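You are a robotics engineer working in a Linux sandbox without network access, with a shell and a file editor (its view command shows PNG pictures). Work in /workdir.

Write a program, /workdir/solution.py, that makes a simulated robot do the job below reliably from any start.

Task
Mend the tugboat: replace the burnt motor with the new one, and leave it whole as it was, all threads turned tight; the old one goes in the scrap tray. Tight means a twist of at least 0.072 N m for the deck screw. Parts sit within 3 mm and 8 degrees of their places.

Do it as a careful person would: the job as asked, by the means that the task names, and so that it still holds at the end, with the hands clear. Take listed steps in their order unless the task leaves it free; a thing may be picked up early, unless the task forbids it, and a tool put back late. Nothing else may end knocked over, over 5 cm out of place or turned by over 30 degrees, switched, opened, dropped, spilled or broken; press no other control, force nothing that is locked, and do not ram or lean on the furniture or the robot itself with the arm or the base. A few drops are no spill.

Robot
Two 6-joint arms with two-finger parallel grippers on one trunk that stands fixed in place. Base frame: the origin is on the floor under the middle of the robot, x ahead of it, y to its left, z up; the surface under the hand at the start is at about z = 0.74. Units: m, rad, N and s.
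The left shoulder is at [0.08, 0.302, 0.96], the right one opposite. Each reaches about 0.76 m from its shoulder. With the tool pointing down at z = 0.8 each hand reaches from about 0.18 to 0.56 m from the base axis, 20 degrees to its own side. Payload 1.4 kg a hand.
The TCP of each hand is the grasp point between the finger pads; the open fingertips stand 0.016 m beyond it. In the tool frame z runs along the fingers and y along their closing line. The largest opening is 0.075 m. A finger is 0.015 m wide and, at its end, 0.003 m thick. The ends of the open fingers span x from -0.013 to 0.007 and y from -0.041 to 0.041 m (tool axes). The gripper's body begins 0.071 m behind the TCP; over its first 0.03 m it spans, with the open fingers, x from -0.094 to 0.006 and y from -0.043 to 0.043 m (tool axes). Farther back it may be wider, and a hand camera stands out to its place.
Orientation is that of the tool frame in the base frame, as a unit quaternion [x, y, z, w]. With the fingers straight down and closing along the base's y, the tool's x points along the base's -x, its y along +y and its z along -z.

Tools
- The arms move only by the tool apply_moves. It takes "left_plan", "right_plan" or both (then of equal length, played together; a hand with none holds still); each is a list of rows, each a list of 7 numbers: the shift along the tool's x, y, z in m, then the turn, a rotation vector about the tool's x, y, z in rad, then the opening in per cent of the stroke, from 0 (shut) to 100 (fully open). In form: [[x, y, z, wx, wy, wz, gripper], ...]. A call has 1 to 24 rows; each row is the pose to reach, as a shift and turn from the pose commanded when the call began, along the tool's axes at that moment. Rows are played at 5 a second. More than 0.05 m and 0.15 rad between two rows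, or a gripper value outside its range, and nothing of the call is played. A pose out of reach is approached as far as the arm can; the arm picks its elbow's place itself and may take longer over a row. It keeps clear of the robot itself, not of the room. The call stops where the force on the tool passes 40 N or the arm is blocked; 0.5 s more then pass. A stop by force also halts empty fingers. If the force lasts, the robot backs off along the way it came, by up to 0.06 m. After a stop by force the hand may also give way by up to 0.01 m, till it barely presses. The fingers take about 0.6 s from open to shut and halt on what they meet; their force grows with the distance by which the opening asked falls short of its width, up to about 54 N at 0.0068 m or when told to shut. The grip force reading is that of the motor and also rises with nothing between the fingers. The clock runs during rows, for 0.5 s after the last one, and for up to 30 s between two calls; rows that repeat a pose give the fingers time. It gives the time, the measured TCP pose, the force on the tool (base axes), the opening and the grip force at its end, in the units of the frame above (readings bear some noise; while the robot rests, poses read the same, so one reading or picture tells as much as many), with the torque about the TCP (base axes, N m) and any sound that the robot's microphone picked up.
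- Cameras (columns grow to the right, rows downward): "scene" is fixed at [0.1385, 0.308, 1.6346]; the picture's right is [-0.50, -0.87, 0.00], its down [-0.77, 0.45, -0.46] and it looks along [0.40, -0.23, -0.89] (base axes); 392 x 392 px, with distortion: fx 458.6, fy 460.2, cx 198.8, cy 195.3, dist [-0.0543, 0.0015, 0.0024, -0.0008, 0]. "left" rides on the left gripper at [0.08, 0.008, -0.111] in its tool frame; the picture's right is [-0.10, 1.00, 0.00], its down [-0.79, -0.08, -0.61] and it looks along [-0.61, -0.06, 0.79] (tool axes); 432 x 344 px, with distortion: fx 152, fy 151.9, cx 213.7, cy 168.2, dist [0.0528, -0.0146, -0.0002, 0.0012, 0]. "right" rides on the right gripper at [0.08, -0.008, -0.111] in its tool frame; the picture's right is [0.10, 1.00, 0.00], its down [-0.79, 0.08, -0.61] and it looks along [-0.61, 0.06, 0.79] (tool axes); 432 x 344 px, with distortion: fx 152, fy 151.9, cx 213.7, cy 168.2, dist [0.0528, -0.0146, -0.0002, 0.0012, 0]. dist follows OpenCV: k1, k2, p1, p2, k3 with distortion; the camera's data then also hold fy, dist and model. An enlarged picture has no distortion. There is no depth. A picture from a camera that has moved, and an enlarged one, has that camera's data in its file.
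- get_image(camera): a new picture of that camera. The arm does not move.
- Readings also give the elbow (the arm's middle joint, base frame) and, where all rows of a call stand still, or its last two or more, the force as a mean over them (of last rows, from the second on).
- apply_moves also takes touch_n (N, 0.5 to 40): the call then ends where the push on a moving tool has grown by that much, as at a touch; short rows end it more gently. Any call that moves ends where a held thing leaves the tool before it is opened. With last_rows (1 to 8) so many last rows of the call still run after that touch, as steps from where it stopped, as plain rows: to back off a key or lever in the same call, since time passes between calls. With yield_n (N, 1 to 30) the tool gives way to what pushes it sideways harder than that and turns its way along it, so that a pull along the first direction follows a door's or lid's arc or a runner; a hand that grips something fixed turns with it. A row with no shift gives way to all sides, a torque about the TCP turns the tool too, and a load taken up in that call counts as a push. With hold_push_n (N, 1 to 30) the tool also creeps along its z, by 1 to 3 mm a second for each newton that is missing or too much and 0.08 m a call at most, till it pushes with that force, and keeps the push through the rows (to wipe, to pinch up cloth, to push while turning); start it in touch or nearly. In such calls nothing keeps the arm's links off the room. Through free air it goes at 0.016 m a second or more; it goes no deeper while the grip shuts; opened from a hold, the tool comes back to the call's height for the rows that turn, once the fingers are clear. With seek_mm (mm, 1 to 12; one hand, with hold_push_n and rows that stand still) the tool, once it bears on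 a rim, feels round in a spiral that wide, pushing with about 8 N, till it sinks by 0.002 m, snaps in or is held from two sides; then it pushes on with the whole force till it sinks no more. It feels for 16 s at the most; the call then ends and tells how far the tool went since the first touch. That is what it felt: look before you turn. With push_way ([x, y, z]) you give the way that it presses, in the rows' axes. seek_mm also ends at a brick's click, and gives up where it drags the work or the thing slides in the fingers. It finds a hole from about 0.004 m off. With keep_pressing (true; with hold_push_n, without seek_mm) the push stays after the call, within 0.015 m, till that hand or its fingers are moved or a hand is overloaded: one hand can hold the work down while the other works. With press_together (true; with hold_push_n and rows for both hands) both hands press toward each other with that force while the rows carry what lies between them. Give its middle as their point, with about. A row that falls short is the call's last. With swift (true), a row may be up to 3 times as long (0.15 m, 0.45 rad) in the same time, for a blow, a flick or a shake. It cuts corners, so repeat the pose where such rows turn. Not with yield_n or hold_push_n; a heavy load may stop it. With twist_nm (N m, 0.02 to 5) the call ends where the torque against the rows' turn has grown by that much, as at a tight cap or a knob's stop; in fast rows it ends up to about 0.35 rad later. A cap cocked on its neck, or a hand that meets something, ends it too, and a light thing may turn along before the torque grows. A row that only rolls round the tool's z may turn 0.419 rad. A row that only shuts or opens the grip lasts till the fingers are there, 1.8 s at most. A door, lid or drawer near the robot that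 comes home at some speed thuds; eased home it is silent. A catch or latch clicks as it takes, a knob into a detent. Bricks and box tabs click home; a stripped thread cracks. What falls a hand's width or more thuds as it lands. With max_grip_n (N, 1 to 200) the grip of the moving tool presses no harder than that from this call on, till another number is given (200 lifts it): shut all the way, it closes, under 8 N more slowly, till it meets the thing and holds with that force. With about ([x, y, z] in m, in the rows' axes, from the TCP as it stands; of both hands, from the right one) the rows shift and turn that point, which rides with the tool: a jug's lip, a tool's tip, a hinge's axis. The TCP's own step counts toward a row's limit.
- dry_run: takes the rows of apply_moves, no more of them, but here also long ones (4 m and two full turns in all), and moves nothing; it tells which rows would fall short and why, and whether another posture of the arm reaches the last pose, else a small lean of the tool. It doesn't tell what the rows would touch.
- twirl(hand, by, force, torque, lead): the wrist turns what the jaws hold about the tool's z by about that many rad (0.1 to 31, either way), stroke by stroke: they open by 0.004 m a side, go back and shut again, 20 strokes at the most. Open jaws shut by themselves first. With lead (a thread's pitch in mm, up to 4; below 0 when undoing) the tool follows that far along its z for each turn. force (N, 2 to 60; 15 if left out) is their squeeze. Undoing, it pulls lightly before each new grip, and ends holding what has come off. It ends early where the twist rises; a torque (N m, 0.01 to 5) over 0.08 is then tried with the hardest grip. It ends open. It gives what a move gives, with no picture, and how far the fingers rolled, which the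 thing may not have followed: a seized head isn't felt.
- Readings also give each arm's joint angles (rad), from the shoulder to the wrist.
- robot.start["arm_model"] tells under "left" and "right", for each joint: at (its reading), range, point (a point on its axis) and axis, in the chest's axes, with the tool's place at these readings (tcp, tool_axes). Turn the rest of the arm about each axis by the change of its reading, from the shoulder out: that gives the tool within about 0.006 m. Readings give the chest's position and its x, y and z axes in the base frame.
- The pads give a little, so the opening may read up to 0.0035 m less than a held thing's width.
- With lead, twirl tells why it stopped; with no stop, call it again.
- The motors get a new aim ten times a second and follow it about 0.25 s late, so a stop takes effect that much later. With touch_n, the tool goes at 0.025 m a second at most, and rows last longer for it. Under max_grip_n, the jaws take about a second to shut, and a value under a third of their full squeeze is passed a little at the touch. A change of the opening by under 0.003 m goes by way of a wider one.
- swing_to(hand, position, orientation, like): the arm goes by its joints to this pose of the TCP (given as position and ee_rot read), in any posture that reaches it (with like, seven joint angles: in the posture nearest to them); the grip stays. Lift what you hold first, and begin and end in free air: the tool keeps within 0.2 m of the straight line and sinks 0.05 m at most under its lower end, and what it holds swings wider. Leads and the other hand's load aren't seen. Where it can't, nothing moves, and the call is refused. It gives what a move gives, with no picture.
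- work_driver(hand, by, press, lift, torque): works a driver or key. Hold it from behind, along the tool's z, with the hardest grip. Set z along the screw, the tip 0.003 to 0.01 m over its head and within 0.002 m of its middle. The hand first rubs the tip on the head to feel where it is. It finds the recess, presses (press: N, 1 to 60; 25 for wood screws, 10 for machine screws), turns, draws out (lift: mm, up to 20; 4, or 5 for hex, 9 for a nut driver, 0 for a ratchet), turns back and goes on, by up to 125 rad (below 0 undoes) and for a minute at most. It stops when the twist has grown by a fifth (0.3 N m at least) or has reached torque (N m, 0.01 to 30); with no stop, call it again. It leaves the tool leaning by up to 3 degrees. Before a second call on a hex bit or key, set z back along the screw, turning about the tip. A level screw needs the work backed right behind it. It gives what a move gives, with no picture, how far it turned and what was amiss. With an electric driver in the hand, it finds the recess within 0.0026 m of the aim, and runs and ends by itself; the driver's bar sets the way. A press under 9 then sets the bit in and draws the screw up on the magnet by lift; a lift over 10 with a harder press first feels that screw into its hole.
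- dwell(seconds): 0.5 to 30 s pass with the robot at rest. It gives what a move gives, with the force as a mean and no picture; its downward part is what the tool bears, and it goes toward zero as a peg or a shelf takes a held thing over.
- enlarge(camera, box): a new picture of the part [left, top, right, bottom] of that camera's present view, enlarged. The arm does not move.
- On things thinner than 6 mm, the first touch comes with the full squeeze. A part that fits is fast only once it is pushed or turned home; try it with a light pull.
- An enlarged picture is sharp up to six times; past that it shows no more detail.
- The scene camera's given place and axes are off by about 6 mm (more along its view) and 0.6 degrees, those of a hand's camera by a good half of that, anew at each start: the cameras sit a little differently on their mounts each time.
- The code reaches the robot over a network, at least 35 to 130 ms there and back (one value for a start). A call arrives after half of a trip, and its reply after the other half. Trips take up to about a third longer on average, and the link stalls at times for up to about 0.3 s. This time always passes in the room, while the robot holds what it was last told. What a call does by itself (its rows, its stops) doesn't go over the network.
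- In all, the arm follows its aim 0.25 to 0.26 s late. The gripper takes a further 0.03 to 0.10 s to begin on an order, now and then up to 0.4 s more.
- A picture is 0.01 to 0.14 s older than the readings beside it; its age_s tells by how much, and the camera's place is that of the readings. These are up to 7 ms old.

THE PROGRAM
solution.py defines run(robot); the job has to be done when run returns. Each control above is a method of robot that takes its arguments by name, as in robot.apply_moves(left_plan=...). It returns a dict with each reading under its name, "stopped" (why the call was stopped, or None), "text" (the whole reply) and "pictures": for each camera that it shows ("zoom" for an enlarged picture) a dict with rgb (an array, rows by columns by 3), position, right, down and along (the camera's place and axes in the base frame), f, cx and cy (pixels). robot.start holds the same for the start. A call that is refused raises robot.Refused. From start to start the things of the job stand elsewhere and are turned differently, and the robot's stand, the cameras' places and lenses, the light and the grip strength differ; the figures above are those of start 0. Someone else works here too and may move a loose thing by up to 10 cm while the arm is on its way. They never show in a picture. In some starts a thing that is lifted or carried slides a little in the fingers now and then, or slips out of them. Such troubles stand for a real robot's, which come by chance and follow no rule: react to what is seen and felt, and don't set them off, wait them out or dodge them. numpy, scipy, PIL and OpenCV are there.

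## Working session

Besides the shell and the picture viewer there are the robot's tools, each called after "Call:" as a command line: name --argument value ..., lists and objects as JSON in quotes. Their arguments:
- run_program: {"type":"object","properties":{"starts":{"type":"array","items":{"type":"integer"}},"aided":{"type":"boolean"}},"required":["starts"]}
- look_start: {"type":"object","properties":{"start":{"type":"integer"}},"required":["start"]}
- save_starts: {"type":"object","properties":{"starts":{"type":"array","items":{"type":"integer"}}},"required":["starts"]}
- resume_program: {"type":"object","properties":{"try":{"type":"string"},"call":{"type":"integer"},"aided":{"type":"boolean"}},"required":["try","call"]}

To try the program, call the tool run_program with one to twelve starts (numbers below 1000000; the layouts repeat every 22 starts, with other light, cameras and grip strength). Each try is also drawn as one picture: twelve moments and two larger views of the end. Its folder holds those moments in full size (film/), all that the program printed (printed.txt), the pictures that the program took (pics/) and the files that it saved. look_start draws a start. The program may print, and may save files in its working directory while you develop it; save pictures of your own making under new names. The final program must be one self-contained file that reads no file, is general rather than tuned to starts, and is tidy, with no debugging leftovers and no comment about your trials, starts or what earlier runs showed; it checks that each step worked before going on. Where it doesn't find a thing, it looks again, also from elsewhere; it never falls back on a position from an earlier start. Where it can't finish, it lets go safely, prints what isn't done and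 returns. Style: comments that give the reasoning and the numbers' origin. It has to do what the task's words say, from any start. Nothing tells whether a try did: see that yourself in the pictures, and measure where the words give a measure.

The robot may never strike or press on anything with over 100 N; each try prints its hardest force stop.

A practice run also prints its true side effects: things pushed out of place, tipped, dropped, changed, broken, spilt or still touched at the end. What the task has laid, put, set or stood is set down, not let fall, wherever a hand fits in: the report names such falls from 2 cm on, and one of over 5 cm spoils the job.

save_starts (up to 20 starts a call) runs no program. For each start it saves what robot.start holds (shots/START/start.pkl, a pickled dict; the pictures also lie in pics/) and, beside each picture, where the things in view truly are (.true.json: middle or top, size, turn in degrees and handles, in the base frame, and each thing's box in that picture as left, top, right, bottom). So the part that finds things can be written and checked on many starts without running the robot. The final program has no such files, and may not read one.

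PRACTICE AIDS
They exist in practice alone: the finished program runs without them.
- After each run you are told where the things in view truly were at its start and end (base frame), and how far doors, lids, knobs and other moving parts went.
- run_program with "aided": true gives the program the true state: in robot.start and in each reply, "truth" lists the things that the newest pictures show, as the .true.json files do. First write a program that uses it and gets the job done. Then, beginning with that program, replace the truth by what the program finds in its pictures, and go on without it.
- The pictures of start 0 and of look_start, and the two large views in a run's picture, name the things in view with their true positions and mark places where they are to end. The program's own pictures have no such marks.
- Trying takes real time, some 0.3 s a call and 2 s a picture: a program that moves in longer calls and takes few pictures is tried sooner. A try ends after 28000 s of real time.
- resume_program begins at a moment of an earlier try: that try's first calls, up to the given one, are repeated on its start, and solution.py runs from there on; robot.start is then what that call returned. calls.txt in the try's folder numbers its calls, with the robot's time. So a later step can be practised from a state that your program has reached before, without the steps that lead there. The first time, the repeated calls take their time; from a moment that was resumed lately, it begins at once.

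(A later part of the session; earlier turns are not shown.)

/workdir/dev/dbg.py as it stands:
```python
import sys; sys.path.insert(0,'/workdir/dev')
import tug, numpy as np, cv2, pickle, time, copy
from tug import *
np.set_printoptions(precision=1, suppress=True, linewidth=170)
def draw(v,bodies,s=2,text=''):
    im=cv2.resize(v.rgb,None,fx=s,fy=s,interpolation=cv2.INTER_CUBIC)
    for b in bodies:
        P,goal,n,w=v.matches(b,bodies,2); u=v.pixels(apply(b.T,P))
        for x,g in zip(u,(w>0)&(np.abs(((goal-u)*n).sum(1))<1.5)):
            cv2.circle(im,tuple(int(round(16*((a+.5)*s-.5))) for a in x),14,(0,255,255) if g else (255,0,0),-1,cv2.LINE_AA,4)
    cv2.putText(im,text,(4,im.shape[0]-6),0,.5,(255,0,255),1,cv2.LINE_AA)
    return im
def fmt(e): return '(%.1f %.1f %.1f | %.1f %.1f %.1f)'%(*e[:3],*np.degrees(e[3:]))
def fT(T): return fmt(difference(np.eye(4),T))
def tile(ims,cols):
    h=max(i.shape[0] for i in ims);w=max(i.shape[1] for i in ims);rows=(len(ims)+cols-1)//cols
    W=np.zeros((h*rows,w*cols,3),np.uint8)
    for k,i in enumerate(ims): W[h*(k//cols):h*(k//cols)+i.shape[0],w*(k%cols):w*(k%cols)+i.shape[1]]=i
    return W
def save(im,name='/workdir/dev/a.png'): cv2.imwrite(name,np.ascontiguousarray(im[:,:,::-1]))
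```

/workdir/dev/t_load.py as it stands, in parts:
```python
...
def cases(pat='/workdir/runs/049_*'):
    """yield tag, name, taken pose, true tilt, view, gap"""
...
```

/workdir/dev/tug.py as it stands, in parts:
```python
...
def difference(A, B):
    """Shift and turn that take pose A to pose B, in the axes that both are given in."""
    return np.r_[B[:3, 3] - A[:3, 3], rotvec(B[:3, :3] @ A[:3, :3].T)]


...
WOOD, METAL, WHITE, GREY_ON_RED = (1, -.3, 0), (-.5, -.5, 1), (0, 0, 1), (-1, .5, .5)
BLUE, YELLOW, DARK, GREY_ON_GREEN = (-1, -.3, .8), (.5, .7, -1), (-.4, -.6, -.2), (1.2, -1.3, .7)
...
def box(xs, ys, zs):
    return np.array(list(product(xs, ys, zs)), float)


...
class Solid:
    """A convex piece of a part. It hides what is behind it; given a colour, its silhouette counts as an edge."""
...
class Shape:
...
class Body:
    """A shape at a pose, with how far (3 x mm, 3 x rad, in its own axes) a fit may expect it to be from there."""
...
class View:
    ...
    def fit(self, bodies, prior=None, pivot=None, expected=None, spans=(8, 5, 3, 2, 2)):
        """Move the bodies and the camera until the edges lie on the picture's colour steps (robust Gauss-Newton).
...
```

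```bash
cd /workdir/dev; tail -n 6 src/d_arm*; head -n 16 src/e_bench*; echo ......; cat src/f_parts*
```

```text
                self.aim = self.aim @ inv(expected @ inv(self.eye)) @ self.true
                return True
        view.camera = expected
        return False


# ------------------------------------------------------------------------------------------------------------- bench

Viewpoint = namedtuple('Viewpoint', 'camera screens')


class Chart:
    """The table from above, in square cells: which have been seen, and which of those show the bare mat."""
    CELL = 3.
    PLACES = np.mgrid[-290:350:CELL, -480:380:CELL, 0:1][..., 0].transpose(1, 2, 0)

    def __init__(self):
        self.seen, self.bare = np.zeros((2, *self.PLACES.shape[:2]), bool)

    def cells(self, points):
        cells = np.round((points[..., :2] - self.PLACES[0, 0, :2]) / self.CELL).astype(int)
        return tuple(np.moveaxis(cells.clip(0, np.array(self.seen.shape) - 1), -1, 0))
......

# ------------------------------------------------------------------------------------------------- handling the parts

class Grip:
    """One way to hold a part: the fingertips' place on it, the hand's yaw and pitch, and its width there."""

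    def __init__(self, place, yaw, pitch, width, opening, force, in_boat=True, skew=0):
        self.place, self.width, self.opening, self.force, self.in_boat = place, width, opening, force, in_boat
        self.skew, self.pose = skew, tool_at(place, down(yaw + skew, pitch))  # of the tool, in the part's frame


def motor_grips():
    """Across the can, aft of the cradle's tabs, or (on the table only) from end to end. The tips clear the ground.

    Far out the hand has to lean along the arm, however the motor lies; a skew grip then serves to bring it nearer.
    """
    for pitch, yaw in product((0, -10, 10, 20, -20, 30, 40, 46, 50, 53), (90, -90, 0, 180)):
        z = -4 + 4 * abs(np.sin(np.radians(pitch)))
        if yaw % 180 == 0:
            yield Grip((0, 6, z), yaw, pitch, 37, 52, 15, False)
            continue
        yield Grip((0, 3.5, z), yaw, pitch, 19.3, 32, 25, -10 <= pitch <= 20 if yaw == 90 else 10 <= pitch <= 30)
        for skew, side in product((15, 28, 38, 46, 55, 63, 72), (1, -1)) if pitch >= 30 else ():
            yield Grip((0, skew / 16, z), yaw, pitch, 19.3, 46 + skew / 8, 25, False, skew * side)


# The first grips of the snap-fit parts leave room for the right hand on the bow.
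GRIPS = {'wheelhouse': [Grip((0, -10, 17), yaw, pitch, 39, 54, 30) for yaw, pitch in (
             (90, -20), (90, -10), (90, -30), (-90, 15), (-90, 30), (-90, 40), (90, 0), (90, 15), (90, 30), (-90, 0))],
         'deck': [Grip((*FUNNEL, 23), yaw, pitch, 20, 36, 30)
                  for yaw, pitch in product((0, -30, 30, -60, 60, 90, -90), (20, 30, 5))],
         'clip': [Grip((0, 0, 9), yaw, pitch, 26.4, 36, 20) for yaw, pitch in (
             (90, 0), (90, -10), (90, -20), (-90, 0), (-90, 10), (-90, 20), (-90, 30), (90, 10), (90, 20), (90, 30))],
         'new motor': list(motor_grips()), 'burnt motor': list(motor_grips())}
# Where on the hull, and with what lean, the right hand keeps the boat down while these parts are pulled.
SNAP_FITS = {'wheelhouse': ((0, -57, 52), 55), 'clip': ((-2, -31, 50), 62)}


def backed(T, distance):
    """The tool pose drawn back along its fingers."""
    return T @ pose((0, 0, -distance))


class Handler(Bench):
    """Takes parts off the boat, lays them down, picks them up and puts them on."""
    HOVER = 50  # above a part's grip or seat: where the hand arrives, clear of everything on the boat
    LOW_HOVER = 36  # the same on the table, clear of the part itself and of the tray's rim
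    holding = None  # the right hand's pose while it keeps the boat down

    def aim_at(self, arm, goal):
        """Come down in stages to a pose in the air near the boat, which may depend on what the looks show."""
        for _ in range(3):
            way = between(arm.aim, raised(goal(), 16), 10) + [raised(goal(), dz) for dz in (13, 10, 10)]
            arm.follow(way, free=False)
            seen = self.look(arm)
            arm.creep(raised(goal(), 5))
            arm.creep(goal())
            if seen and np.linalg.norm(arm.astray[:2]) < 1.5:
                return
        if not seen:
            raise Failed(f'the {arm.name} hand does not make out the boat')

    def hold_boat(self, place, lean):
        """Press the right hand's shut fingertips on the boat, leaning far over to leave room for the left hand."""
        arm = self.right
        choices = [tool_at(apply(self.hull, place), down(yaw, lean) @ rot(UP * np.pi / 2)) for yaw in (55, 45, 65)]
        T = next((T for T in choices if arm.margin(T, raised(T, 45)) > .05), None)
        if T is None:
            raise Failed('the right hand does not reach the boat')
        self.out.discard(arm)
        self.swing(arm, backed(raised(T, 30), 25), 0)
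        self.look(arm)
        self.aim_at(arm, lambda: raised(T, 10))
        arm.move(raised(T, -2), 3, free=False)
        arm.press(8)
        self.holding = T
        arm.press(22, 8)

    def release_boat(self):
        if self.holding is not None:
            T, self.holding = self.holding, None
            self.right.follow([raised(T, z) for z in (0, 5, 10, 17)] + [backed(raised(T, 25), d) for d in (0, 12, 25)])
            self.rest(self.right)

    def close_on(self, arm, name, grip, where):
        """Shut the fingers on a part that stands at this pose. Returns whether they hold it."""
        arm.jaws(0, grip.force)
        extra = arm.gap - grip.width
        if not -3.5 < extra < 3.5 + abs(grip.skew) / 3:
            arm.jaws(grip.opening)
            return False
        # The fingers bring it to their middle and turn it their way, but for 4 degrees to each mm of extra width.
        T = inv(arm.true) @ where @ level(yaw=grip.skew - np.clip(grip.skew, -4 * abs(extra), 4 * abs(extra)))
        T[1, 3] -= apply(T, grip.place)[1]
        arm.load, arm.grip, arm.taken = (name, T), grip, T
        return True

    def check_load(self, arm):
        """Measure how the part sits in the fingers. Returns whether it is still much as it was taken.

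        Each measurement starts from that pose, so that their errors do not add up. A part can only slide along the
        pads, mostly downward, and tip about the closing line; such poses have to fit clearly better to be believed.
        """
        name, T, best = arm.load[0], arm.taken, .45
        view = arm.lens.shoot(arm.eye, apply(arm.load[1], SHAPES[name].corners), 16,
                              [Body(hand_shape(arm.gap), np.eye(4))])
        for tilts in ((), (0,), (.12, .24, .36), (-.12, -.24, -.36)):
            body = Body(SHAPES[name], T, (1.2, 1.2, 2.5, .04, .04, .06))
            if tilts:
                view.place_body(body, 12, [tool_at(TIP + sink * UP, rot([0, tilt, 0])) @ T
                                           for tilt, sink in product(tilts, range(-1, 12, 3))])
            view.fit([body], spans=(14, 9, 6, 4, 3, 2))
            if body.share > best and abs(body.T[1, 3] - T[1, 3]) < 3:
                best, arm.load = body.share + .1, (name, body.T)
            if best > .82:
                break
        self.note('load', name, round(best - .1, 2), difference(T, arm.load[1]))
        return best > .45 and (np.array(miss(T, arm.load[1])) < (4.5, 8)).all()

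    def rise(self, arm, height=30):
        arm.follow([raised(arm.aim, dz) for dz in (3, 6, 10, 15, *np.linspace(22, height, 3), height)])

    # Choosing grips and places

    def ease(self, arm, grip, T, heights=None):
        """The arm's joint margin for a part at T, or -1 if the hand would touch something there."""
        if heights is not None and self.clearance(T @ grip.pose, hand_points(grip.opening), heights) < 0:
            return -1
        tool = T @ (inv(arm.load[1]) if arm.load and grip is arm.grip else grip.pose)
        return arm.margin(tool, raised(tool, self.HOVER if heights is None else self.LOW_HOVER))

    def home_ways(self, name):
        """The grips with which the left hand can work on a part at its place in the boat; cramped ones come last."""
        eases = {grip: self.ease(self.left, grip, HOME[name]) for grip in GRIPS[name] if grip.in_boat}
        grips = sorted((grip for grip in eases if eases[grip] > .03), key=lambda grip: -min(eases[grip], .12))
        if not grips:
            raise Failed(f'the left hand does not reach the place of the {name}')
        return [(self.left, grip) for grip in grips]

    def takers(self, name, T, ways):
        """Those of the ways in which a loose part at T can be taken: straight grips and well bent arms first."""
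        heights = self.heights([name])
        eases = {way: self.ease(*way, T, heights) for way in ways}
        return sorted((way for way in ways if eases[way] > .05),
                      key=lambda way: abs(way[1].skew) / 100 - min(eases[way], .2))

    def parking(self, name, arm, grip, ways):
        """A pose on the bare mat, near the boat, where this arm and grip can lay a part for one of the ways."""
        shape, heights, free = SHAPES[name], self.heights([name]), self.chart.bare.copy()
        for body in self.known([name]):
            free &= ~self.chart.cover(apply(body.T, body.shape.corners), 0 if body.shape is STAND else 22)
        room = self.chart.distance(free)
        points = np.r_[shape.corners, box((-18, 0, 18), (-18, 0, 18), (0,)) + grip.place]
        turns = range(-150, 181, 30) if 'motor' in name else (0, 20, -20, 45, -45, 90, -90)
        spots = [(np.hypot(x + 40, y - 40) + abs(turn), x, y, turn)
                 for x, y, turn in product(range(-190, 150, 16), range(-300, 250, 16), turns)
                 if room[self.chart.cells(np.array([x, y]))] > 20]
        for _, x, y, turn in sorted(spots):
            T = level(x, y, -shape.corners[:, 2].min(), turn)
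            if (room[self.chart.cells(apply(T, points))].min() > 14 and self.ease(arm, grip, T, heights) > .12
                    and any(self.ease(*way, T, heights) > .12 for way in ways)):
                return T
        return None

    def tray_spot(self, arm, grip):
        """A pose in the scrap tray, as near its middle as may be, where this arm and grip can lay the burnt motor.

        The hand reaches farther if the motor comes down on one end; the other end then drops by 15 mm at most.
        """
        tray, heights = self.loose['scrap tray'], self.heights(['burnt motor'])
        outward = unit(tray[:2, 3] - arm.shoulder[:2])
        for shift, tilt, turn in product((0, 12), (0, .2, .4), (0, 20, -20, 45, -45, 70, -70)):
            T = level(*(tray[:2, 3] - shift * outward), 0, bearing(outward) + turn - hand_yaw(grip.pose))
            T = T @ pose(R=rot(-tilt * grip.pose[:3, 1]))
            T = raised(T, TRAY_FLOOR[0, 2] - apply(T, BURNT_MOTOR.corners)[:, 2].min())
            if self.ease(arm, grip, T, heights) > .1:
                return T
        return None

    # On the table

    def lay_down(self, arm, T):
        """Lower the load from just above until it stands at T, let go and rise.

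        The height may be several mm off, so the hand goes on until it lags by more than friction accounts for.
        """
        name, G = arm.load[0], inv(arm.load[1])
        arm.follow(between(arm.aim, raised(T @ G, 12), 7) + between(raised(T @ G, 12), T @ G, 2), free=False)
        for _ in range(7):
            if arm.astray[2] < -2.4:
                break
            arm.move(raised(arm.aim, -2), 1, free=False)
        self.note('laid', name)
        self.loose[name], arm.load = level(*(arm.true @ inv(G))[:2, 3], T[2, 3], heading(arm.true @ inv(G))), None
        arm.jaws(arm.grip.opening)
        self.rise(arm, self.LOW_HOVER - 4)

    def park(self, arm, ways):
        """Lay the load on the mat, where it can be taken again in one of these ways."""
        name, chosen = arm.load[0], None
        for _ in range(5):
            T = self.parking(name, arm, arm.grip, ways)
            if T is None:
                raise Failed(f'there is no room to put the {name} down')
            if chosen is not None and miss(T, chosen)[0] < 35 and miss(T, chosen)[1] < 25:
                break
            chosen = T
            self.travel(arm, raised(T @ inv(arm.load[1]), self.LOW_HOVER))
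            self.check_load(arm)
            self.look(arm)
            self.chart.add(arm.shoot(screens=self.screens(arm)), self.known())
        arm.move(raised(T @ inv(arm.load[1]), self.LOW_HOVER))
        self.lay_down(arm, T)

    def pick_up(self, name, arm, grip):
        """Take a loose part, unless it turns out to lie elsewhere; then its new place is noted."""
        def goal(height=0):
            return raised(self.loose[name] @ grip.pose, height)
        self.travel(arm, goal(self.LOW_HOVER), grip.opening)
        self.look(arm)
        if not self.locate(arm, name, 16):
            return self.find(name)
        if self.ease(arm, grip, self.loose[name], self.heights([name])) < .02:
            return None
        arm.move(goal(32), 8)
        arm.creep(goal(24))
        if not self.locate(arm, name, 6):
            return self.find(name)
        arm.creep(goal(14))
        arm.creep(goal())
        if self.close_on(arm, name, grip, self.loose[name]):
            self.chart.bare |= self.chart.cover(apply(self.loose.pop(name), SHAPES[name].corners), 15)
        self.rise(arm, self.LOW_HOVER - 4)
        return self.check_load(arm) if arm.load else self.find(name)

    def fetch(self, name, wanted):
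        """Get a part into a hand in one of the ways that wanted() lists, laying it elsewhere first if need be."""
        for _ in range(10):
            ways, arm = wanted(), next((arm for arm in (self.left, self.right) if arm.load), None)
            if arm and (arm, arm.grip) in ways:
                return arm
            if arm:
                self.park(arm, ways)
                continue
            way = next(iter(self.takers(name, self.loose[name], ways)), None)
            if way is None:
                others = self.takers(name, self.loose[name], list(product((self.left, self.right), GRIPS[name])))
                way = next((way for way in others if self.parking(name, *way, ways) is not None), None)
            if way is None:
                raise Failed(f'neither hand can take the {name} where it lies')
            self.pick_up(name, *way)
        raise Failed(f'the {name} could not be picked up')

    def scrap(self):
        """Lay the burnt motor in the scrap tray; where the left hand does not reach that, the right one takes over."""
        def wanted():
            holder = [(arm, arm.grip) for arm in (self.left, self.right) if arm.load]
            return ([way for way in holder if self.tray_spot(*way) is not None]
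                    or [way for way in product((self.left, self.right), GRIPS['burnt motor'])
                        if way[1].opening < 40 and self.tray_spot(*way) is not None])
        for _ in range(6):
            arm = self.fetch('burnt motor', wanted)
            T, before = self.tray_spot(arm, arm.grip), self.loose['scrap tray']
            self.travel(arm, raised(T @ inv(arm.load[1]), self.LOW_HOVER))
            self.check_load(arm)
            self.look(arm)
            if not self.locate(arm, 'scrap tray', 25):
                self.find('scrap tray')
                continue
            T = pose(self.loose['scrap tray'][:3, 3] - before[:3, 3]) @ T
            if arm.margin(raised(T @ inv(arm.load[1]), self.LOW_HOVER)) > .02:
                arm.move(raised(T @ inv(arm.load[1]), self.LOW_HOVER - 4), 8)
                return self.lay_down(arm, T)
        raise Failed('the hand does not get to the scrap tray')

    # On the boat

    def take_off(self, name):
        """Pull a part straight up off the boat with the left hand; against a snap fit the right one keeps the boat."""
        (arm, grip), seat = self.home_ways(name)[0], self.crooked.get(name, HOME[name])
        hold = None if name in self.crooked else SNAP_FITS.get(name)

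        def goal(height=0):
            return raised(self.hull @ seat @ grip.pose, height)
        self.travel(arm, goal(self.HOVER), grip.opening)
        self.look(arm)
        if hold:
            self.hold_boat(*hold)
        for _ in range(3):
            self.aim_at(arm, lambda: goal(24))
            arm.creep(goal(), 5)
            if self.close_on(arm, name, grip, self.hull @ seat):
                break
            self.rise(arm, 40)
        else:
            raise Failed(f'the fingers do not get hold of the {name}')
        self.fitted.remove(name)
        self.crooked.pop(name, None)
        # The snap fits let go at 10 to 12 N.
        if hold and not any('pop' in arm.press(-force, 4 - force) or arm.true[2, 3] > goal(6)[2, 3]
                            for force in (8, 12, 16, 20, 24)):
            raise Failed(f'the {name} does not come off')
        arm.follow(between(arm.aim, goal(14), 3) + [goal(height) for height in (19, 25, 31, 38, 38)], free=False)
        self.release_boat()
        self.check_load(arm)
        self.look(arm)

    def seat_of(self, arm, name):
        """The pose in the hull of a part that is at or near its place, by a hand's camera; None if it isn't seen."""
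        others = [(SHAPES[n], HOME[n]) for n in self.fitted - {name} if name != 'wheelhouse' or n == 'deck']
        screens = [*arm.screens(), *self.screens(arm), Body(CLOSED_HULL, self.hull, riders=others)]
        start, best = self.hull @ HOME[name], (.45, None)
        view = arm.shoot(apply(start, SHAPES[name].corners), 14, screens)
        for height in (0, 4, 8):
            body = Body(SHAPES[name], raised(start, height), (2, 2, 2, .08, .08, .08))
            view.fit([body], spans=(14, 9, 6, 4, 3, 2))
            if body.share > best[0]:
                best = body.share + .05, inv(self.hull) @ body.T
        return best[1]

    def put_on(self, name, wary):
        """Lower the load into its place, press it home and let go. Returns whether it was heard to snap in.

        It stays in the hand if it twice comes to rest too high or, when wary, if it has slid in the fingers.
        """
        arm, clear = self.left, 10 if 'motor' in name else 16  # mm above its seat at which it begins to enter

        def goal(height=0):
            return raised(self.hull @ HOME[name], height) @ inv(arm.load[1])
        self.travel(arm, goal(self.HOVER - 5))
        for _ in range(2):
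            self.look(arm)
            if not self.check_load(arm) and wary:
                break
            self.aim_at(arm, lambda: goal(clear + 3))
            arm.creep(goal(clear - 3), 2)
            heard, force = arm.move(goal(), 2, free=False), 0
            self.note('down', name)
            while force < (24 if name in SNAP_FITS and 'snap' not in heard else 8):
                heard += arm.press(force + 4, force)
                force += 4
            arm.press(2, force)
            if 'snap' not in heard:
                self.look(arm)
                self.check_load(arm)
            self.note('pressed', name, difference(self.hull @ HOME[name], arm.true @ arm.load[1]))
            if 'snap' in heard or arm.true[2, 3] < goal(2)[2, 3]:
                arm.load = None
                arm.jaws(arm.grip.opening)
                self.fitted.add(name)
                self.rise(arm, 40)
                return 'snap' in heard
            self.rise(arm, 36)
        return False
```

```bash
cd /workdir/dev; cat src/g_job* src/h_run*; cat devrun.py; cat build.sh; cat t_load.py; cat t.py
```

```text
# ------------------------------------------------------------------------------------------------------------ the job

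class Job(Handler):
    LEANS = (20, 28)  # degrees; the first keeps the fingers' slanted backs off the funnel, the second reaches farther
    SCREW_OPENING = 20  # clear of the 8 mm head and of the deck's rim, 15 mm from the aft screw
    SCREW_POINT = TIP + (3, 0, 0)  # of the leaning fingertips, the part that comes lowest
    THREAD = 1800  # degrees from free to seated: 4 mm of thread with a pitch of 0.8 mm
    FULL_GRIP = 200  # lifts the limit on the grip

    def __init__(self, robot):
        super().__init__(robot)
        self.lean, self.seated = self.LEANS[0], {}  # how high each screw's head was seen before it was undone
        self.driven = {screw: 0. for screw in SCREWS}  # degrees clockwise since it was last seated or free
        self.idle = {screw: [] for screw in SCREWS}  # twists read while it ran free
        self.missing = None  # a part that has slipped out and is not yet found

    def begin(self):
        for arm in (self.right, self.left):
            self.rest(arm)
        self.find_stand()
        for arm in (self.right, self.left):
            arm.calibrate()
        self.survey()
        for name in ('scrap tray', 'new motor'):
            self.find(name)

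    # Screws

    def on_screw(self, screw, yaw, z):
        return tool_at(apply(self.hull, (*SCREWS[screw], z)), down(yaw, self.lean), self.SCREW_POINT)

    def reach_screw(self, screw):
        """Bring the left hand over a screw. Returns the yaws, at most 150 degrees apart, between which it can turn."""
        for self.lean in self.LEANS:
            good = [yaw for yaw in range(-120, 91, 5) if self.left.margin(self.on_screw(screw, yaw, 56)) > .11]
            yaws = max(np.split(good, np.flatnonzero(np.diff(good) > 5) + 1), key=len)
            if len(yaws) > 22:
                break
        if len(yaws) < 13:
            raise Failed(f'the left hand cannot turn the {screw} screw')
        middle, half = yaws.mean(), min(np.ptp(yaws), 150) / 2
        self.travel(self.left, self.on_screw(screw, middle, 90), self.SCREW_OPENING)
        self.look(self.left)
        self.left.move(self.on_screw(screw, middle, 68), 10)
        return middle - half, middle + half

    def arc(self, screw, start, end, z, step=8.):
        count = int(np.ceil(abs(end - start) / step))
        return [self.on_screw(screw, yaw, z) for yaw in np.linspace(start, end, 1 + count)[1:]]

    def hop(self, screw, yaw):
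        """Lift the open fingers clear of the head and turn them to this yaw."""
        arm, now = self.left, hand_yaw(self.left.aim)
        poses = [self.on_screw(screw, now, z) for z in (58, 64, 66) if z > apply(arm.aim, self.SCREW_POINT)[2]]
        arm.follow(poses + self.arc(screw, now, yaw, 66, 19) + [self.on_screw(screw, yaw, 63)], swift=True)

    def straddle(self, screw, yaw, z, look):
        """Come down round a screw's head with the fingers open."""
        arm = self.left
        self.hop(screw, yaw)
        if look and not self.look(arm) and not self.look(arm):
            raise Failed('the boat is not to be seen sitting in its stand')
        arm.follow([self.on_screw(screw, yaw, z + dz) for dz in (6, 3, 1, 0, 0)], free=False)

    def stroke(self, screw, end, force, **options):
        """Grip a screw's head, turn to this yaw while pressing down, and let go.

        Returns the twist against the fingers at the end, or None if they did not get there holding the head.
        """
        arm, twist = self.left, None
        arm.jaws(0, force)
        before = arm.true
        if 6 < arm.gap < 10:  # the head is 8 mm wide
            z = min(apply(arm.aim, self.SCREW_POINT)[2] + 1, apply(before, self.SCREW_POINT)[2])
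            if 'cut short' not in arm.follow(self.arc(screw, hand_yaw(arm.aim), end, z), 4.5, free=False, **options):
                twist = arm.value('torque')[2]
            self.driven[screw] -= np.degrees(difference(before, arm.true)[5])
        self.note('turned', screw, abs(np.degrees(difference(before, arm.true)[5])), twist or 0)
        arm.jaws(self.SCREW_OPENING)
        return twist

    def head_height(self, screw, yaw):
        """How high a screw's head is: where the line of sight to it passes the screw's axis. None if it isn't seen."""
        arm, axis = self.left, np.array(SCREWS[screw])
        for turn in (0, -25, -50):
            self.hop(screw, yaw + turn)
            self.look(arm)
            cap = Body(SCREW_CAP, self.hull @ level(*axis, 57), (1, 1, 0, 0, 0, 0))
            view = arm.shoot(cap.T[:3, 3], 14)
            view.place_body(cap, 5, [cap.T])
            view.fit([cap], spans=(6, 4, 3, 2))
            eye, place = apply(inv(self.hull), [view.camera[:3, 3], cap.T[:3, 3]])
            ray = place - eye
            nearest = eye + ray * ((axis - eye[:2]) @ ray[:2]) / (ray[:2] @ ray[:2])
            self.note('head', screw, cap.share, nearest)
            if cap.share > .4 and np.linalg.norm(nearest[:2] - axis) < 2.5:
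                return nearest[2]
        raise Failed(f'the {screw} screw is not to be seen in its hole')

    def undo(self, screw):
        """Turn a screw out of its thread; it stays standing in the deck's hole, its head 4 mm higher."""
        low, high = self.reach_screw(screw)
        self.seated.setdefault(screw, self.head_height(screw, high))
        twist, needed = 0, self.THREAD + 100
        for count in range(60):
            self.straddle(screw, low, 53, count % 4 == 0 or twist is None)
            twist = self.stroke(screw, high, self.FULL_GRIP if self.driven[screw] > -200 else 25)
            turned = -self.driven[screw]
            if turned > needed:
                short = self.seated[screw] + 4 - self.head_height(screw, high)
                # The two heights may be 1.3 mm off together; more of that is granted the longer it has been turned.
                if short < 1.3 * turned / self.THREAD:
                    self.driven[screw] = 0
                    return self.rise(self.left)
                needed = turned + min(short, 4) / 4 * self.THREAD
                if needed > 3 * self.THREAD:
                    break
        raise Failed(f'the {screw} screw does not come loose')

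    def run_in(self, screw, low, high):
        """Turn a screw in until it begins to resist. The twists read on the way are those of the joints' friction."""
        twist = 0
        for count in range(40):
            share = self.driven[screw] / self.THREAD
            self.straddle(screw, high, max(53, 55.5 - 4 * share), count % 4 == 0 or twist is None)
            twist = self.stroke(screw, low, 25 if share < .75 else self.FULL_GRIP, twist_nm=.07)
            if share < .75 and twist is not None:
                self.idle[screw].append(twist)
            elif share > 1.3 or share >= .75 and (twist is None or twist > np.median(self.idle[screw]) + .07):
                return
        raise Failed(f'the {screw} screw does not run in')

    def tighten(self, screw):
        """Run a screw in, then go on by 40 degrees at a time until the twist has twice been 0.11 N m over the idle one.

        That is the 0.072 asked for plus the scatter of the readings. The twist grows by about 0.04 with each stroke.
        Longer ones won't do: once the pads slip, at 0.1 to 0.2 N m, they roll along the head and drag the boat.
        """
        low, high = self.reach_screw(screw)
        self.run_in(screw, low, high)
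        twists = []
        while sum(twist > np.median(self.idle[screw]) + .11 for twist in twists) < 2:
            if len(twists) > 30:
                raise Failed(f'the {screw} screw does not go tight')
            self.straddle(screw, low, 54, True)
            self.left.jaws(15)  # to pass inside the deck's rim
            self.left.follow(self.arc(screw, low, low + 40, 54) + [self.on_screw(screw, low + 40, 53)] * 2, free=False)
            twists.append(self.stroke(screw, low, self.FULL_GRIP) or 0)
        if self.driven[screw] < .9 * self.THREAD and self.head_height(screw, high) > self.seated[screw] + 2:
            raise Failed(f'the {screw} screw jams before it is down')
        self.rise(self.left)

    # Parts

    def remove(self, name):
        if name in self.fitted:
            self.take_off(name)
        if self.left.load:
            self.park(self.left, [(self.left, self.left.grip)])

    def scrap_motor(self):
        if 'burnt motor' in self.fitted:
            self.take_off('burnt motor')
        if not self.scrapped():
            self.scrap()

    def scrapped(self):
        if 'burnt motor' not in self.loose:
            return False
        place = apply(inv(self.loose['scrap tray']), self.loose['burnt motor'][:3, 3])
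        return (np.abs(place[:2]) < TRAY_FLOOR[1, :2]).all()

    def inspect(self, name):
        """Look how a part sits on the boat and note it if that is not within 3 mm and 8 degrees of its place."""
        self.look(self.left)
        seat = self.seat_of(self.left, name)
        self.note('seat', name, seat is not None and difference(HOME[name], seat))
        if seat is not None and (np.array(miss(seat, HOME[name])) > (2.7, 7)).any():
            self.crooked[name] = seat
        return seat is not None

    def install(self, name):
        """Fetch a part and put it on; take it off again as long as it does not sit right."""
        for count in range(7):
            if name in self.crooked:
                self.take_off(name)
            if name not in self.fitted:
                self.fetch(name, lambda: self.home_ways(name))
                if self.put_on(name, count < 2):
                    return
            if self.left.load:  # laid down, it can be taken with a fresh grip
                self.park(self.left, self.home_ways(name))
            elif not self.inspect(name):
                raise Failed(f'the {name} is not to be seen in its place')
            elif name not in self.crooked:
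                return
        raise Failed(f'the {name} does not sit in its place')

    # Mishaps

    def recover(self):
        """Get the hands into the open, and find a part that has slipped out: back on the boat, or on the table."""
        for arm in self.out:
            if arm.load and arm.gap < arm.grip.width - 3.5:
                self.missing, arm.load = arm.load[0], None
                arm.jaws(arm.grip.opening)
            if apply(arm.true, TIP)[2] < 100:
                self.rise(arm, 35)
        self.release_boat()
        name = self.missing
        if name is None:
            return
        self.travel(self.left, raised(self.hull @ HOME[name] @ self.home_ways(name)[0][1].pose, self.HOVER), 54)
        if self.inspect(name):
            self.fitted.add(name)
        else:
            self.find(name)
        self.missing = None

    def give_up(self):
        """Leave things safe: the boat let go, any part laid down, and the arms drawn back."""
        actions = [self.release_boat]
        for arm in (self.left, self.right):
            actions += [lambda arm=arm: arm.load and self.park(arm, [(arm, arm.grip)]), lambda arm=arm: self.rest(arm)]
        for action in actions:
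            try:
                action()
            except (Failed, self.link.robot.Refused) as error:
                print(f'While drawing back: {error}')

    def attempt(self, text, step):
        for count in range(4):
            try:
                if count:
                    self.recover()
                step()
                return True
            except (Failed, self.link.robot.Refused) as error:
                print(f'While trying to {text}: {error}')
        return False

    def note(self, *a):
        pass

    def steps(self):
        return [('find the boat, the tray and the new motor', self.begin),
                ('take the wheelhouse off', lambda: self.remove('wheelhouse')),
                ('undo the aft screw', lambda: self.undo('aft')),
                ('undo the fore screw', lambda: self.undo('fore')),
                ('take the deck off', lambda: self.remove('deck')),
                ('take the clip off', lambda: self.remove('clip')),
                ('put the burnt motor in the scrap tray', self.scrap_motor),
                ('put the new motor in', lambda: self.install('new motor')),
                ('put the clip on', lambda: self.install('clip')),
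                ('put the deck on', lambda: self.install('deck')),
                ('tighten the aft screw', lambda: self.tighten('aft')),
                ('tighten the fore screw', lambda: self.tighten('fore')),
                ('put the wheelhouse on', lambda: self.install('wheelhouse')),
                ('move the hands clear', lambda: self.rest(self.left))]


def run(robot):
    job = Job(robot)
    steps = job.steps()
    while steps and job.attempt(*steps[0]):
        steps.pop(0)
    if steps:
        job.give_up()
        print('Not done: ' + '; '.join(text for text, _ in steps) + '.')
    else:
        print('The tugboat is mended.')
"""development wrapper: logs, overlays, snapshots"""
from dbg import *
import traceback, os
TIMES=[]
class Spy:
    def __init__(s,robot,n=0): s.r=robot; s.start=robot.start; s.n=n; s.truth={}; s.Refused=robot.Refused; s.note(robot.start); s.pics=0
    def note(s,r):
        T=r.get('truth') or []
        for name in {t['name'] for t in T if 'centre' in t}: s.truth[name]=[dict(t,at=s.n) for t in T if t['name']==name and 'centre' in t]
    def __getattr__(s,name):
        f=getattr(s.r,name)
        def g(**k):
            t=time.time(); r=f(**k); s.note(r); TIMES.append((name,len(k.get('left_plan') or k.get('right_plan') or ()),time.time()-t,r.get('clock'),list(r.get('pictures') or ())))
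            s.pics+=name in('enlarge','get_image'); s.n+=1
            for l in r['text'].split('\n'):
                if any(w in l for w in ('heard','out of reach','would meet','stopped','left the')): print(f'   #{s.n} ! {l[:200]}')
            return r
        return g
J=None; K=[0]; DEPTH=[0]
def spy(): return J.link.robot
def origin():
    p=J.link.stand[:2,3]; return np.r_[np.round((p-[15,26])/50)*50+[15,26],740]
DATA=[]
def rec(s,r,*a,**k): DATA.append((s.name,s.chain,s.command,s.read,s.q,s.value('force'),s.value('torque'),k.get('free',True)))
def where(*names):
    for n,ts in spy().truth.items():
        if any(x in n for x in names):
            for t in sorted(ts,key=lambda t:t['centre'][1]):
                print(f"   T@{t['at']}",n,1000*np.array(t['centre'])-origin(),'yaw',t['yaw'],'tilt',t['tilt'],np.array(t['foot_top_z'])*1000-740)
def state(arm,tag=''):
    print(f'   #{spy().n} {tag} {arm.name} tip',apply(arm.true,TIP),'off',fmt(difference(arm.aim,arm.true)),'F',np.array(arm.value('force')),'M',np.round(arm.value('torque'),2).tolist(),'gap %.1f ff %.1f'%(arm.gap,arm.value('finger_force')))
def hook(cls,name,after):
    f=getattr(cls,name)
    def g(s,*a,**k):
        r=f(s,*a,**k); after(s,r,*a,**k); return r
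    setattr(cls,name,g)
def trace(cls,*names):
    for name in names:
        if not hasattr(cls,name): continue
        def mk(f,name):
            def g(s,*a,**k):
                print(f'#{spy().n} '+'.'*DEPTH[0]+name,*[x.name if isinstance(x,Arm) else fT(x) if getattr(x,"shape",0)==(4,4) else x for x in a if not callable(x) and not isinstance(x,list)])
                DEPTH[0]+=1
                try: return f(s,*a,**k)
                finally: DEPTH[0]-=1
            return g
        setattr(cls,name,mk(getattr(cls,name),name))
def onfit(v,r,bodies,*a,**k):
    K[0]+=1; txt=' '.join(f'{b.matched}/{b.seen}' for b in bodies)
    cv2.imwrite(f'v{K[0]:03d}.jpg',draw(v,bodies,1.5,f'v{K[0]} #{spy().n} {txt}')[:,:,::-1],[1,88])
    pickle.dump((v.rgb,v.f,v.centre,v.camera,[b.T for b in bodies]),open(f'v{K[0]:03d}.pkl','wb'))
    print(f'      v{K[0]} {txt} cam',fmt(r[0]),'body',fT(bodies[-1].T))
OUT=sys.stdout
def say(*a): print(*a,file=OUT); print(*a)
Grip.__repr__=lambda g:f'Grip(place {np.round(g.place,1)} {fT(g.pose)} w{g.width} skew{g.skew})'
def install():
    sys.stdout=open('log.txt','w',buffering=1)
    hook(View,'fit',onfit); hook(Arm,'press',lambda s,r,*a,**k: state(s,f'press{a}')); hook(Job,'check_load',lambda s,r,a,*b,**k: (print('   load',a.load and fT(inv(a.load[1]))),where('hull',a.load[0] if a.load else 'hull')))
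    hook(Arm,'calibrate',lambda s,r: print('   eye',s.name,s.eye[:3,3]))
    hook(Arm,'jaws',lambda s,r,*a,**k: state(s,'jaws'))
    hook(Arm,'move',lambda s,r,*a,**k: state(s,'move'))
    
    trace(Job,'travel','rest','find','find_stand','survey','hold_boat','release_boat','take_off','park','lay_down','pick_up','put_on','undo','tighten','check_load','scrap','fetch','recover','inspect')
    def note(s,*a):
        a=[fmt(x) if getattr(x,'shape',0)==(6,) else round(float(x),2) if isinstance(x,float) else x for x in a]
        state(s.left,'NOTE '+' '.join(map(str,a)))
        if a[0] in('turned','head'): where('deck screw')
        if a[0] in('seat','pressed'): where('hull',a[1])
    Job.note=note
def snapshot(tag):
    r=J.link.robot; J.link.robot=None
    pickle.dump((J,r.n,r.truth),open(f'snap_{tag}.pkl','wb')); J.link.robot=r
    (say if tag in('fail',13) else print)(f'SNAP {tag} at call {r.n} pics {r.pics} clock',J.link.reading.get('clock'))
def start(robot):
    global J
    install(); J=Job(Spy(robot)); return J
def resume(robot,run,tag):
    global J
    install(); J,n,truth=pickle.load(open(f'/workdir/runs/{run}/snap_{tag}.pkl','rb')); J.link.robot=Spy(robot,n); J.link.robot.truth=truth
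    J.__dict__.setdefault('driven',{'aft':0.,'fore':0.}); J.__dict__.setdefault('idle',{'aft':[],'fore':[]})
    return J
def steps(first=0,last=99):
    try:
        for k,(text,f) in enumerate(J.steps()):
            if first<=k<=last:
                print('=====',k,text)
                def g():
                    try: f()
                    except Exception as e: traceback.print_exc(file=sys.stdout); say(f'  #{spy().n} step',k,repr(e)); snapshot(f'err{spy().n}'); raise
                if not J.attempt(text,g): raise Failed('gave up at '+text)
                snapshot(k)
                where('hull','deck','wheelhouse','motor','clip','scrap')
        return True
    except Exception as e: traceback.print_exc(file=sys.stdout); say('FAIL',repr(e)); snapshot('fail')
    finally: chartpic(); pickle.dump(TIMES,open('times.pkl','wb'))
def chartpic():
    h=J.heights(); save(cv2.resize(np.dstack([np.clip(h*2.5,0,255),J.chart.bare*120,~J.chart.seen*150]).astype('u1')[::-1,::-1],None,fx=2,fy=2,interpolation=0),'chart.png')

def zoom(arm,points,margin,name,b=None,k=1.5):
    v=arm.shoot(points,margin); im=cv2.resize(v.rgb,None,fx=k,fy=k,interpolation=cv2.INTER_CUBIC)
    save(tile([im,draw(v,b,k,name)],2) if b else im,name+'.png'); pickle.dump((v.rgb,v.f,v.centre,v.camera,J.hull,arm.true),open(name+'.pkl','wb')); return v
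def truepose(name):
    t=spy().truth.get({'deck':'boat deck','clip':'motor clip'}.get(name,name))
    if not t: return '?'
    t=t[0]; return f"T@{t['at']} {1000*np.array(t['centre'])-origin()} yaw {t['yaw']-90} tilt {t['tilt']}"
_install=install
def install():
    _install()
    def loc(s,r,arm,name,*a): print('   LOC',name,r,fT(s.loose[name]@level(0,4.2*('motor' in name))),truepose(name),'unsure %.1f elbow %.2f'%(arm.unsure,arm.q[2]))
    hook(Job,'locate',loc)
    hook(Job,'find',lambda s,r,name: print('   FOUND',name,fT(s.loose[name]@level(0,4.2*('motor' in name))),truepose(name)))
def gname(g): return f'Grip(yaw {hand_yaw(g.pose)-g.skew:.0f} pitch {np.degrees(np.arcsin(-g.pose[2,0])):.0f} skew {g.skew})'
Grip.__repr__=gname
#!/bin/bash
cd /workdir/dev; cat src/[a-z]_*.py > tug.py; python3 -m pyflakes tug.py 2>/dev/null; awk 'length>120{print "long line " NR}' tug.py
from dbg import *
import re,glob,collections
def num(s): return [float(a) for a in re.findall(r'-?\d+\.?\d*',s)]
def cases(pat='/workdir/runs/049_*'):
    """yield tag, name, taken pose, true tilt, view, gap"""
    for d in sorted(glob.glob(pat)):
        L=open(d+'/log.txt').read().split('\n')
        for i,l in enumerate(L):
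            if 'check_load' in l and l.startswith('#'):
                j=i+1; v=int(re.match(r'\s+v(\d+)',L[j]).group(1))
                while re.match(r'\s+v\d+',L[j]): j+=1
                m=re.search(r'NOTE load ([a-z ]+) ([\d.]+) \((.*?)\)',L[j]); name=m[1]; ch=np.array(num(m[3])); ch[3:]=np.radians(ch[3:])
                x=num(L[j+1]); T=inv(pose(x[:3],rot(np.radians(x[3:])))); taken=pose(T[:3,3]-ch[:3],rot(ch[3:]).T@T[:3,:3])
                rgb,f,c,cam,Ts=pickle.load(open(f'{d}/v{v:03d}.pkl','rb'))
                gap={'wheelhouse':39.2,'clip':26.4,'deck':19.4}.get(name,19 if abs(taken[1,0])>.7 else 36.5)
                yield f'{d[-11:]}/v{v}',name,taken,ch,View(dict(rgb=rgb,f=f,cx=c[0],cy=c[1]),cam,[Body(hand_shape(gap),np.eye(4))])
from t_load import *
W=Shape(solids=[Solid(box((-20, 20), (-27, 27), (31.5, 33)), BLUE, 2.5),Solid(box((-18, 18), (-25, 25), (0, 31)),WHITE,2.5)])
C=[c for c in cases() if c[1]=='wheelhouse']; print(len(C)); ims=[]
for tag,name,T,ch,v in [C[i] for i in (0,1,2,3,12,14,15,28,30,34,35,38)]:
    b=Body(W,T,(1.2,1.2,2.5,.04,.04,.06)); v.fit([b],spans=(14,9,6,4,3,2)); ims.append(draw(v,[b],1,f'{tag[-12:]} {b.share:.2f} '+fmt(difference(T,b.T))))
save(tile(ims,4))
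```

```bash
cd /workdir/dev; cat dbg.py; cat > t.py <<'EOF'
from t_load import *
W=Shape(solids=[Solid(box((-20, 20), (-27, 27), (31.5, 33)), BLUE, 2.5),Solid(box((-19.6, 19.6), (-25, 25), (0, 31)),WHITE,2.5)])
C=[c for c in cases() if c[1]=='wheelhouse']; print(len(C)); ims=[]
for tag,name,T,ch,v in [C[i] for i in (0,1,2,3,12,14,15,28,30,34,35,38)]:
    b=Body(W,T,(1.2,1.2,2.5,.04,.04,.06)); v.fit([b],spans=(14,9,6,4,3,2)); ims.append(draw(v,[b],1,f'{tag[-12:]} {b.share:.2f} '+fmt(difference(T,b.T))))
save(tile(ims,4))
EOF
./build.sh; python3 t.py
```

```text
import sys; sys.path.insert(0,'/workdir/dev')
import tug, numpy as np, cv2, pickle, time, copy
from tug import *
np.set_printoptions(precision=1, suppress=True, linewidth=170)
def draw(v,bodies,s=2,text=''):
    im=cv2.resize(v.rgb,None,fx=s,fy=s,interpolation=cv2.INTER_CUBIC)
    for b in bodies:
        P,goal,n,w=v.matches(b,bodies,2); u=v.pixels(apply(b.T,P))
        for x,g in zip(u,(w>0)&(np.abs(((goal-u)*n).sum(1))<1.5)):
            cv2.circle(im,tuple(int(round(16*((a+.5)*s-.5))) for a in x),14,(0,255,255) if g else (255,0,0),-1,cv2.LINE_AA,4)
    cv2.putText(im,text,(4,im.shape[0]-6),0,.5,(255,0,255),1,cv2.LINE_AA)
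    return im
def fmt(e): return '(%.1f %.1f %.1f | %.1f %.1f %.1f)'%(*e[:3],*np.degrees(e[3:]))
def fT(T): return fmt(difference(np.eye(4),T))
def tile(ims,cols):
    h=max(i.shape[0] for i in ims);w=max(i.shape[1] for i in ims);rows=(len(ims)+cols-1)//cols
    W=np.zeros((h*rows,w*cols,3),np.uint8)
    for k,i in enumerate(ims): W[h*(k//cols):h*(k//cols)+i.shape[0],w*(k%cols):w*(k%cols)+i.shape[1]]=i
    return W
def save(im,name='/workdir/dev/a.png'): cv2.imwrite(name,np.ascontiguousarray(im[:,:,::-1]))
55
```

View /workdir/dev/a.png

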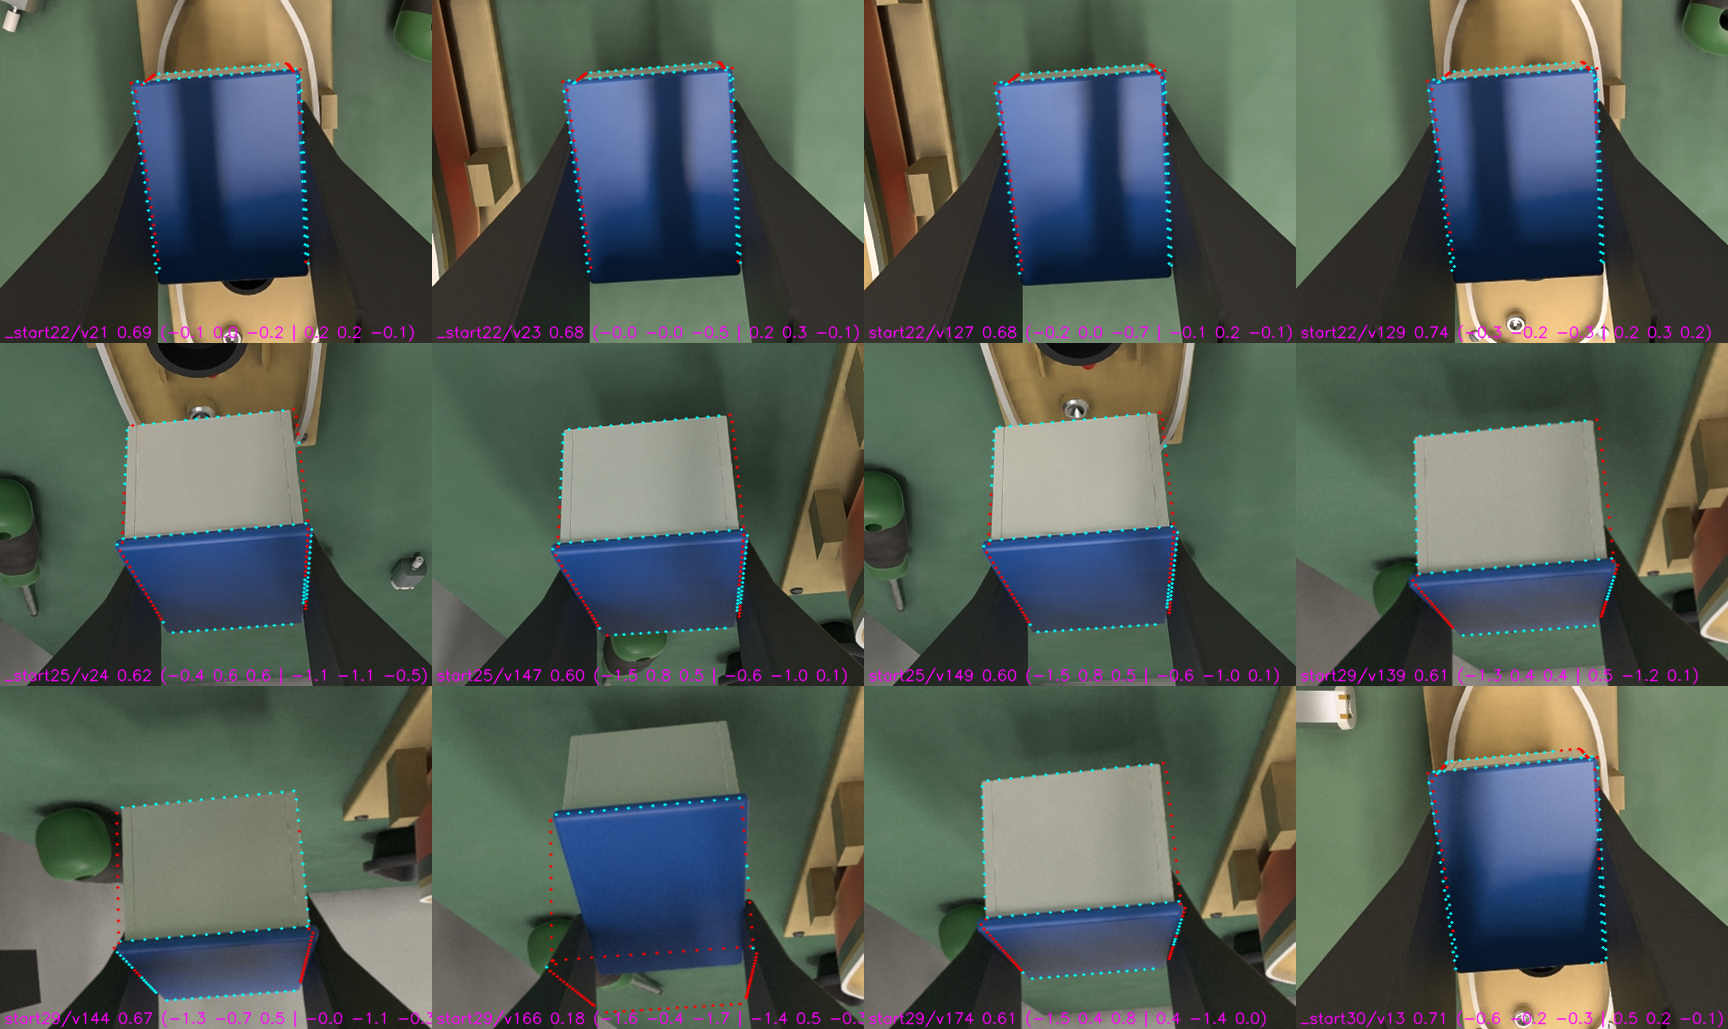

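```bash
cd /workdir/dev; cat > t.py <<'EOF'
from t_load import *
C=[c for c in cases() if c[1]=='wheelhouse']
def mk(rx,ry,rz,cx,cy): return Shape(solids=[Solid(box((-rx, rx), (-ry, ry), (rz, 33)), BLUE, 2.5),Solid(box((-cx, cx), (-cy, cy), (0, rz)),WHITE,2.5)])
for p in [(20,27,31,19,25),(20,27,31,18.7,25),(20,26.5,31,19,25),(20,26,31,19,25),(20.3,27,31,19,25),(20,27,30.5,19,25),(19.8,27,31,19,25),(20,26.5,30.5,19,25),(20,26,30,19,25)]:
    W=mk(*p); S=[];D=[]
    for tag,name,T,ch,v in C:
        b=Body(W,T,(1.2,1.2,2.5,.04,.04,.06)); v.fit([b],spans=(14,9,6,4,3,2)); S.append(b.share); D.append(difference(T,b.T))
    D=np.array(D); D[:,3:]=np.degrees(D[:,3:]); print(p,np.round(np.percentile(S,[10,50,90]),2).tolist(),np.median(np.abs(D),0),np.median(D,0))
EOF
python3 t.py
```

```text
(20, 27, 31, 19, 25) [0.7, 0.87, 0.93] [0.5 0.2 0.4 0.5 0.4 0.3] [-0.3 -0.1 -0.3  0.2  0.2 -0. ]
(20, 27, 31, 18.7, 25) [0.71, 0.92, 0.96] [0.5 0.1 0.4 0.2 0.4 0.2] [-0.3 -0.1 -0.3  0.2  0.2 -0.1]
(20, 26.5, 31, 19, 25) [0.67, 0.84, 0.9] [0.4 0.3 0.4 0.5 0.7 0.3] [-0.2 -0.1 -0.4  0.1 -0.7 -0.1]
(20, 26, 31, 19, 25) [0.65, 0.74, 0.86] [0.6 0.3 0.3 0.4 1.4 0.2] [-0.3 -0.1 -0.2  0.2 -1.4 -0.1]
(20.3, 27, 31, 19, 25) [0.76, 0.88, 0.95] [0.9 0.2 1.1 0.4 0.5 0.3] [-0.9 -0.1  0.9 -0.1  0.2 -0.2]
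(20, 27, 30.5, 19, 25) [0.73, 0.86, 0.94] [0.4 0.3 0.4 0.5 0.4 0.2] [-0.3 -0.1 -0.3  0.2  0.3 -0.1]
(19.8, 27, 31, 19, 25) [0.63, 0.85, 0.89] [0.8 0.2 1.  0.7 0.4 0.3] [ 0.1 -0.2 -1.   0.3  0.2  0. ]
(20, 26.5, 30.5, 19, 25) [0.72, 0.85, 0.89] [0.4 0.3 0.6 0.6 0.4 0.4] [-0.2  0.  -0.6 -0.2 -0.4 -0.2]
(20, 26, 30, 19, 25) [0.66, 0.76, 0.87] [0.5 0.3 0.5 0.4 1.1 0.3] [-0.3 -0.1 -0.4  0.1 -1.1 -0.1]
```

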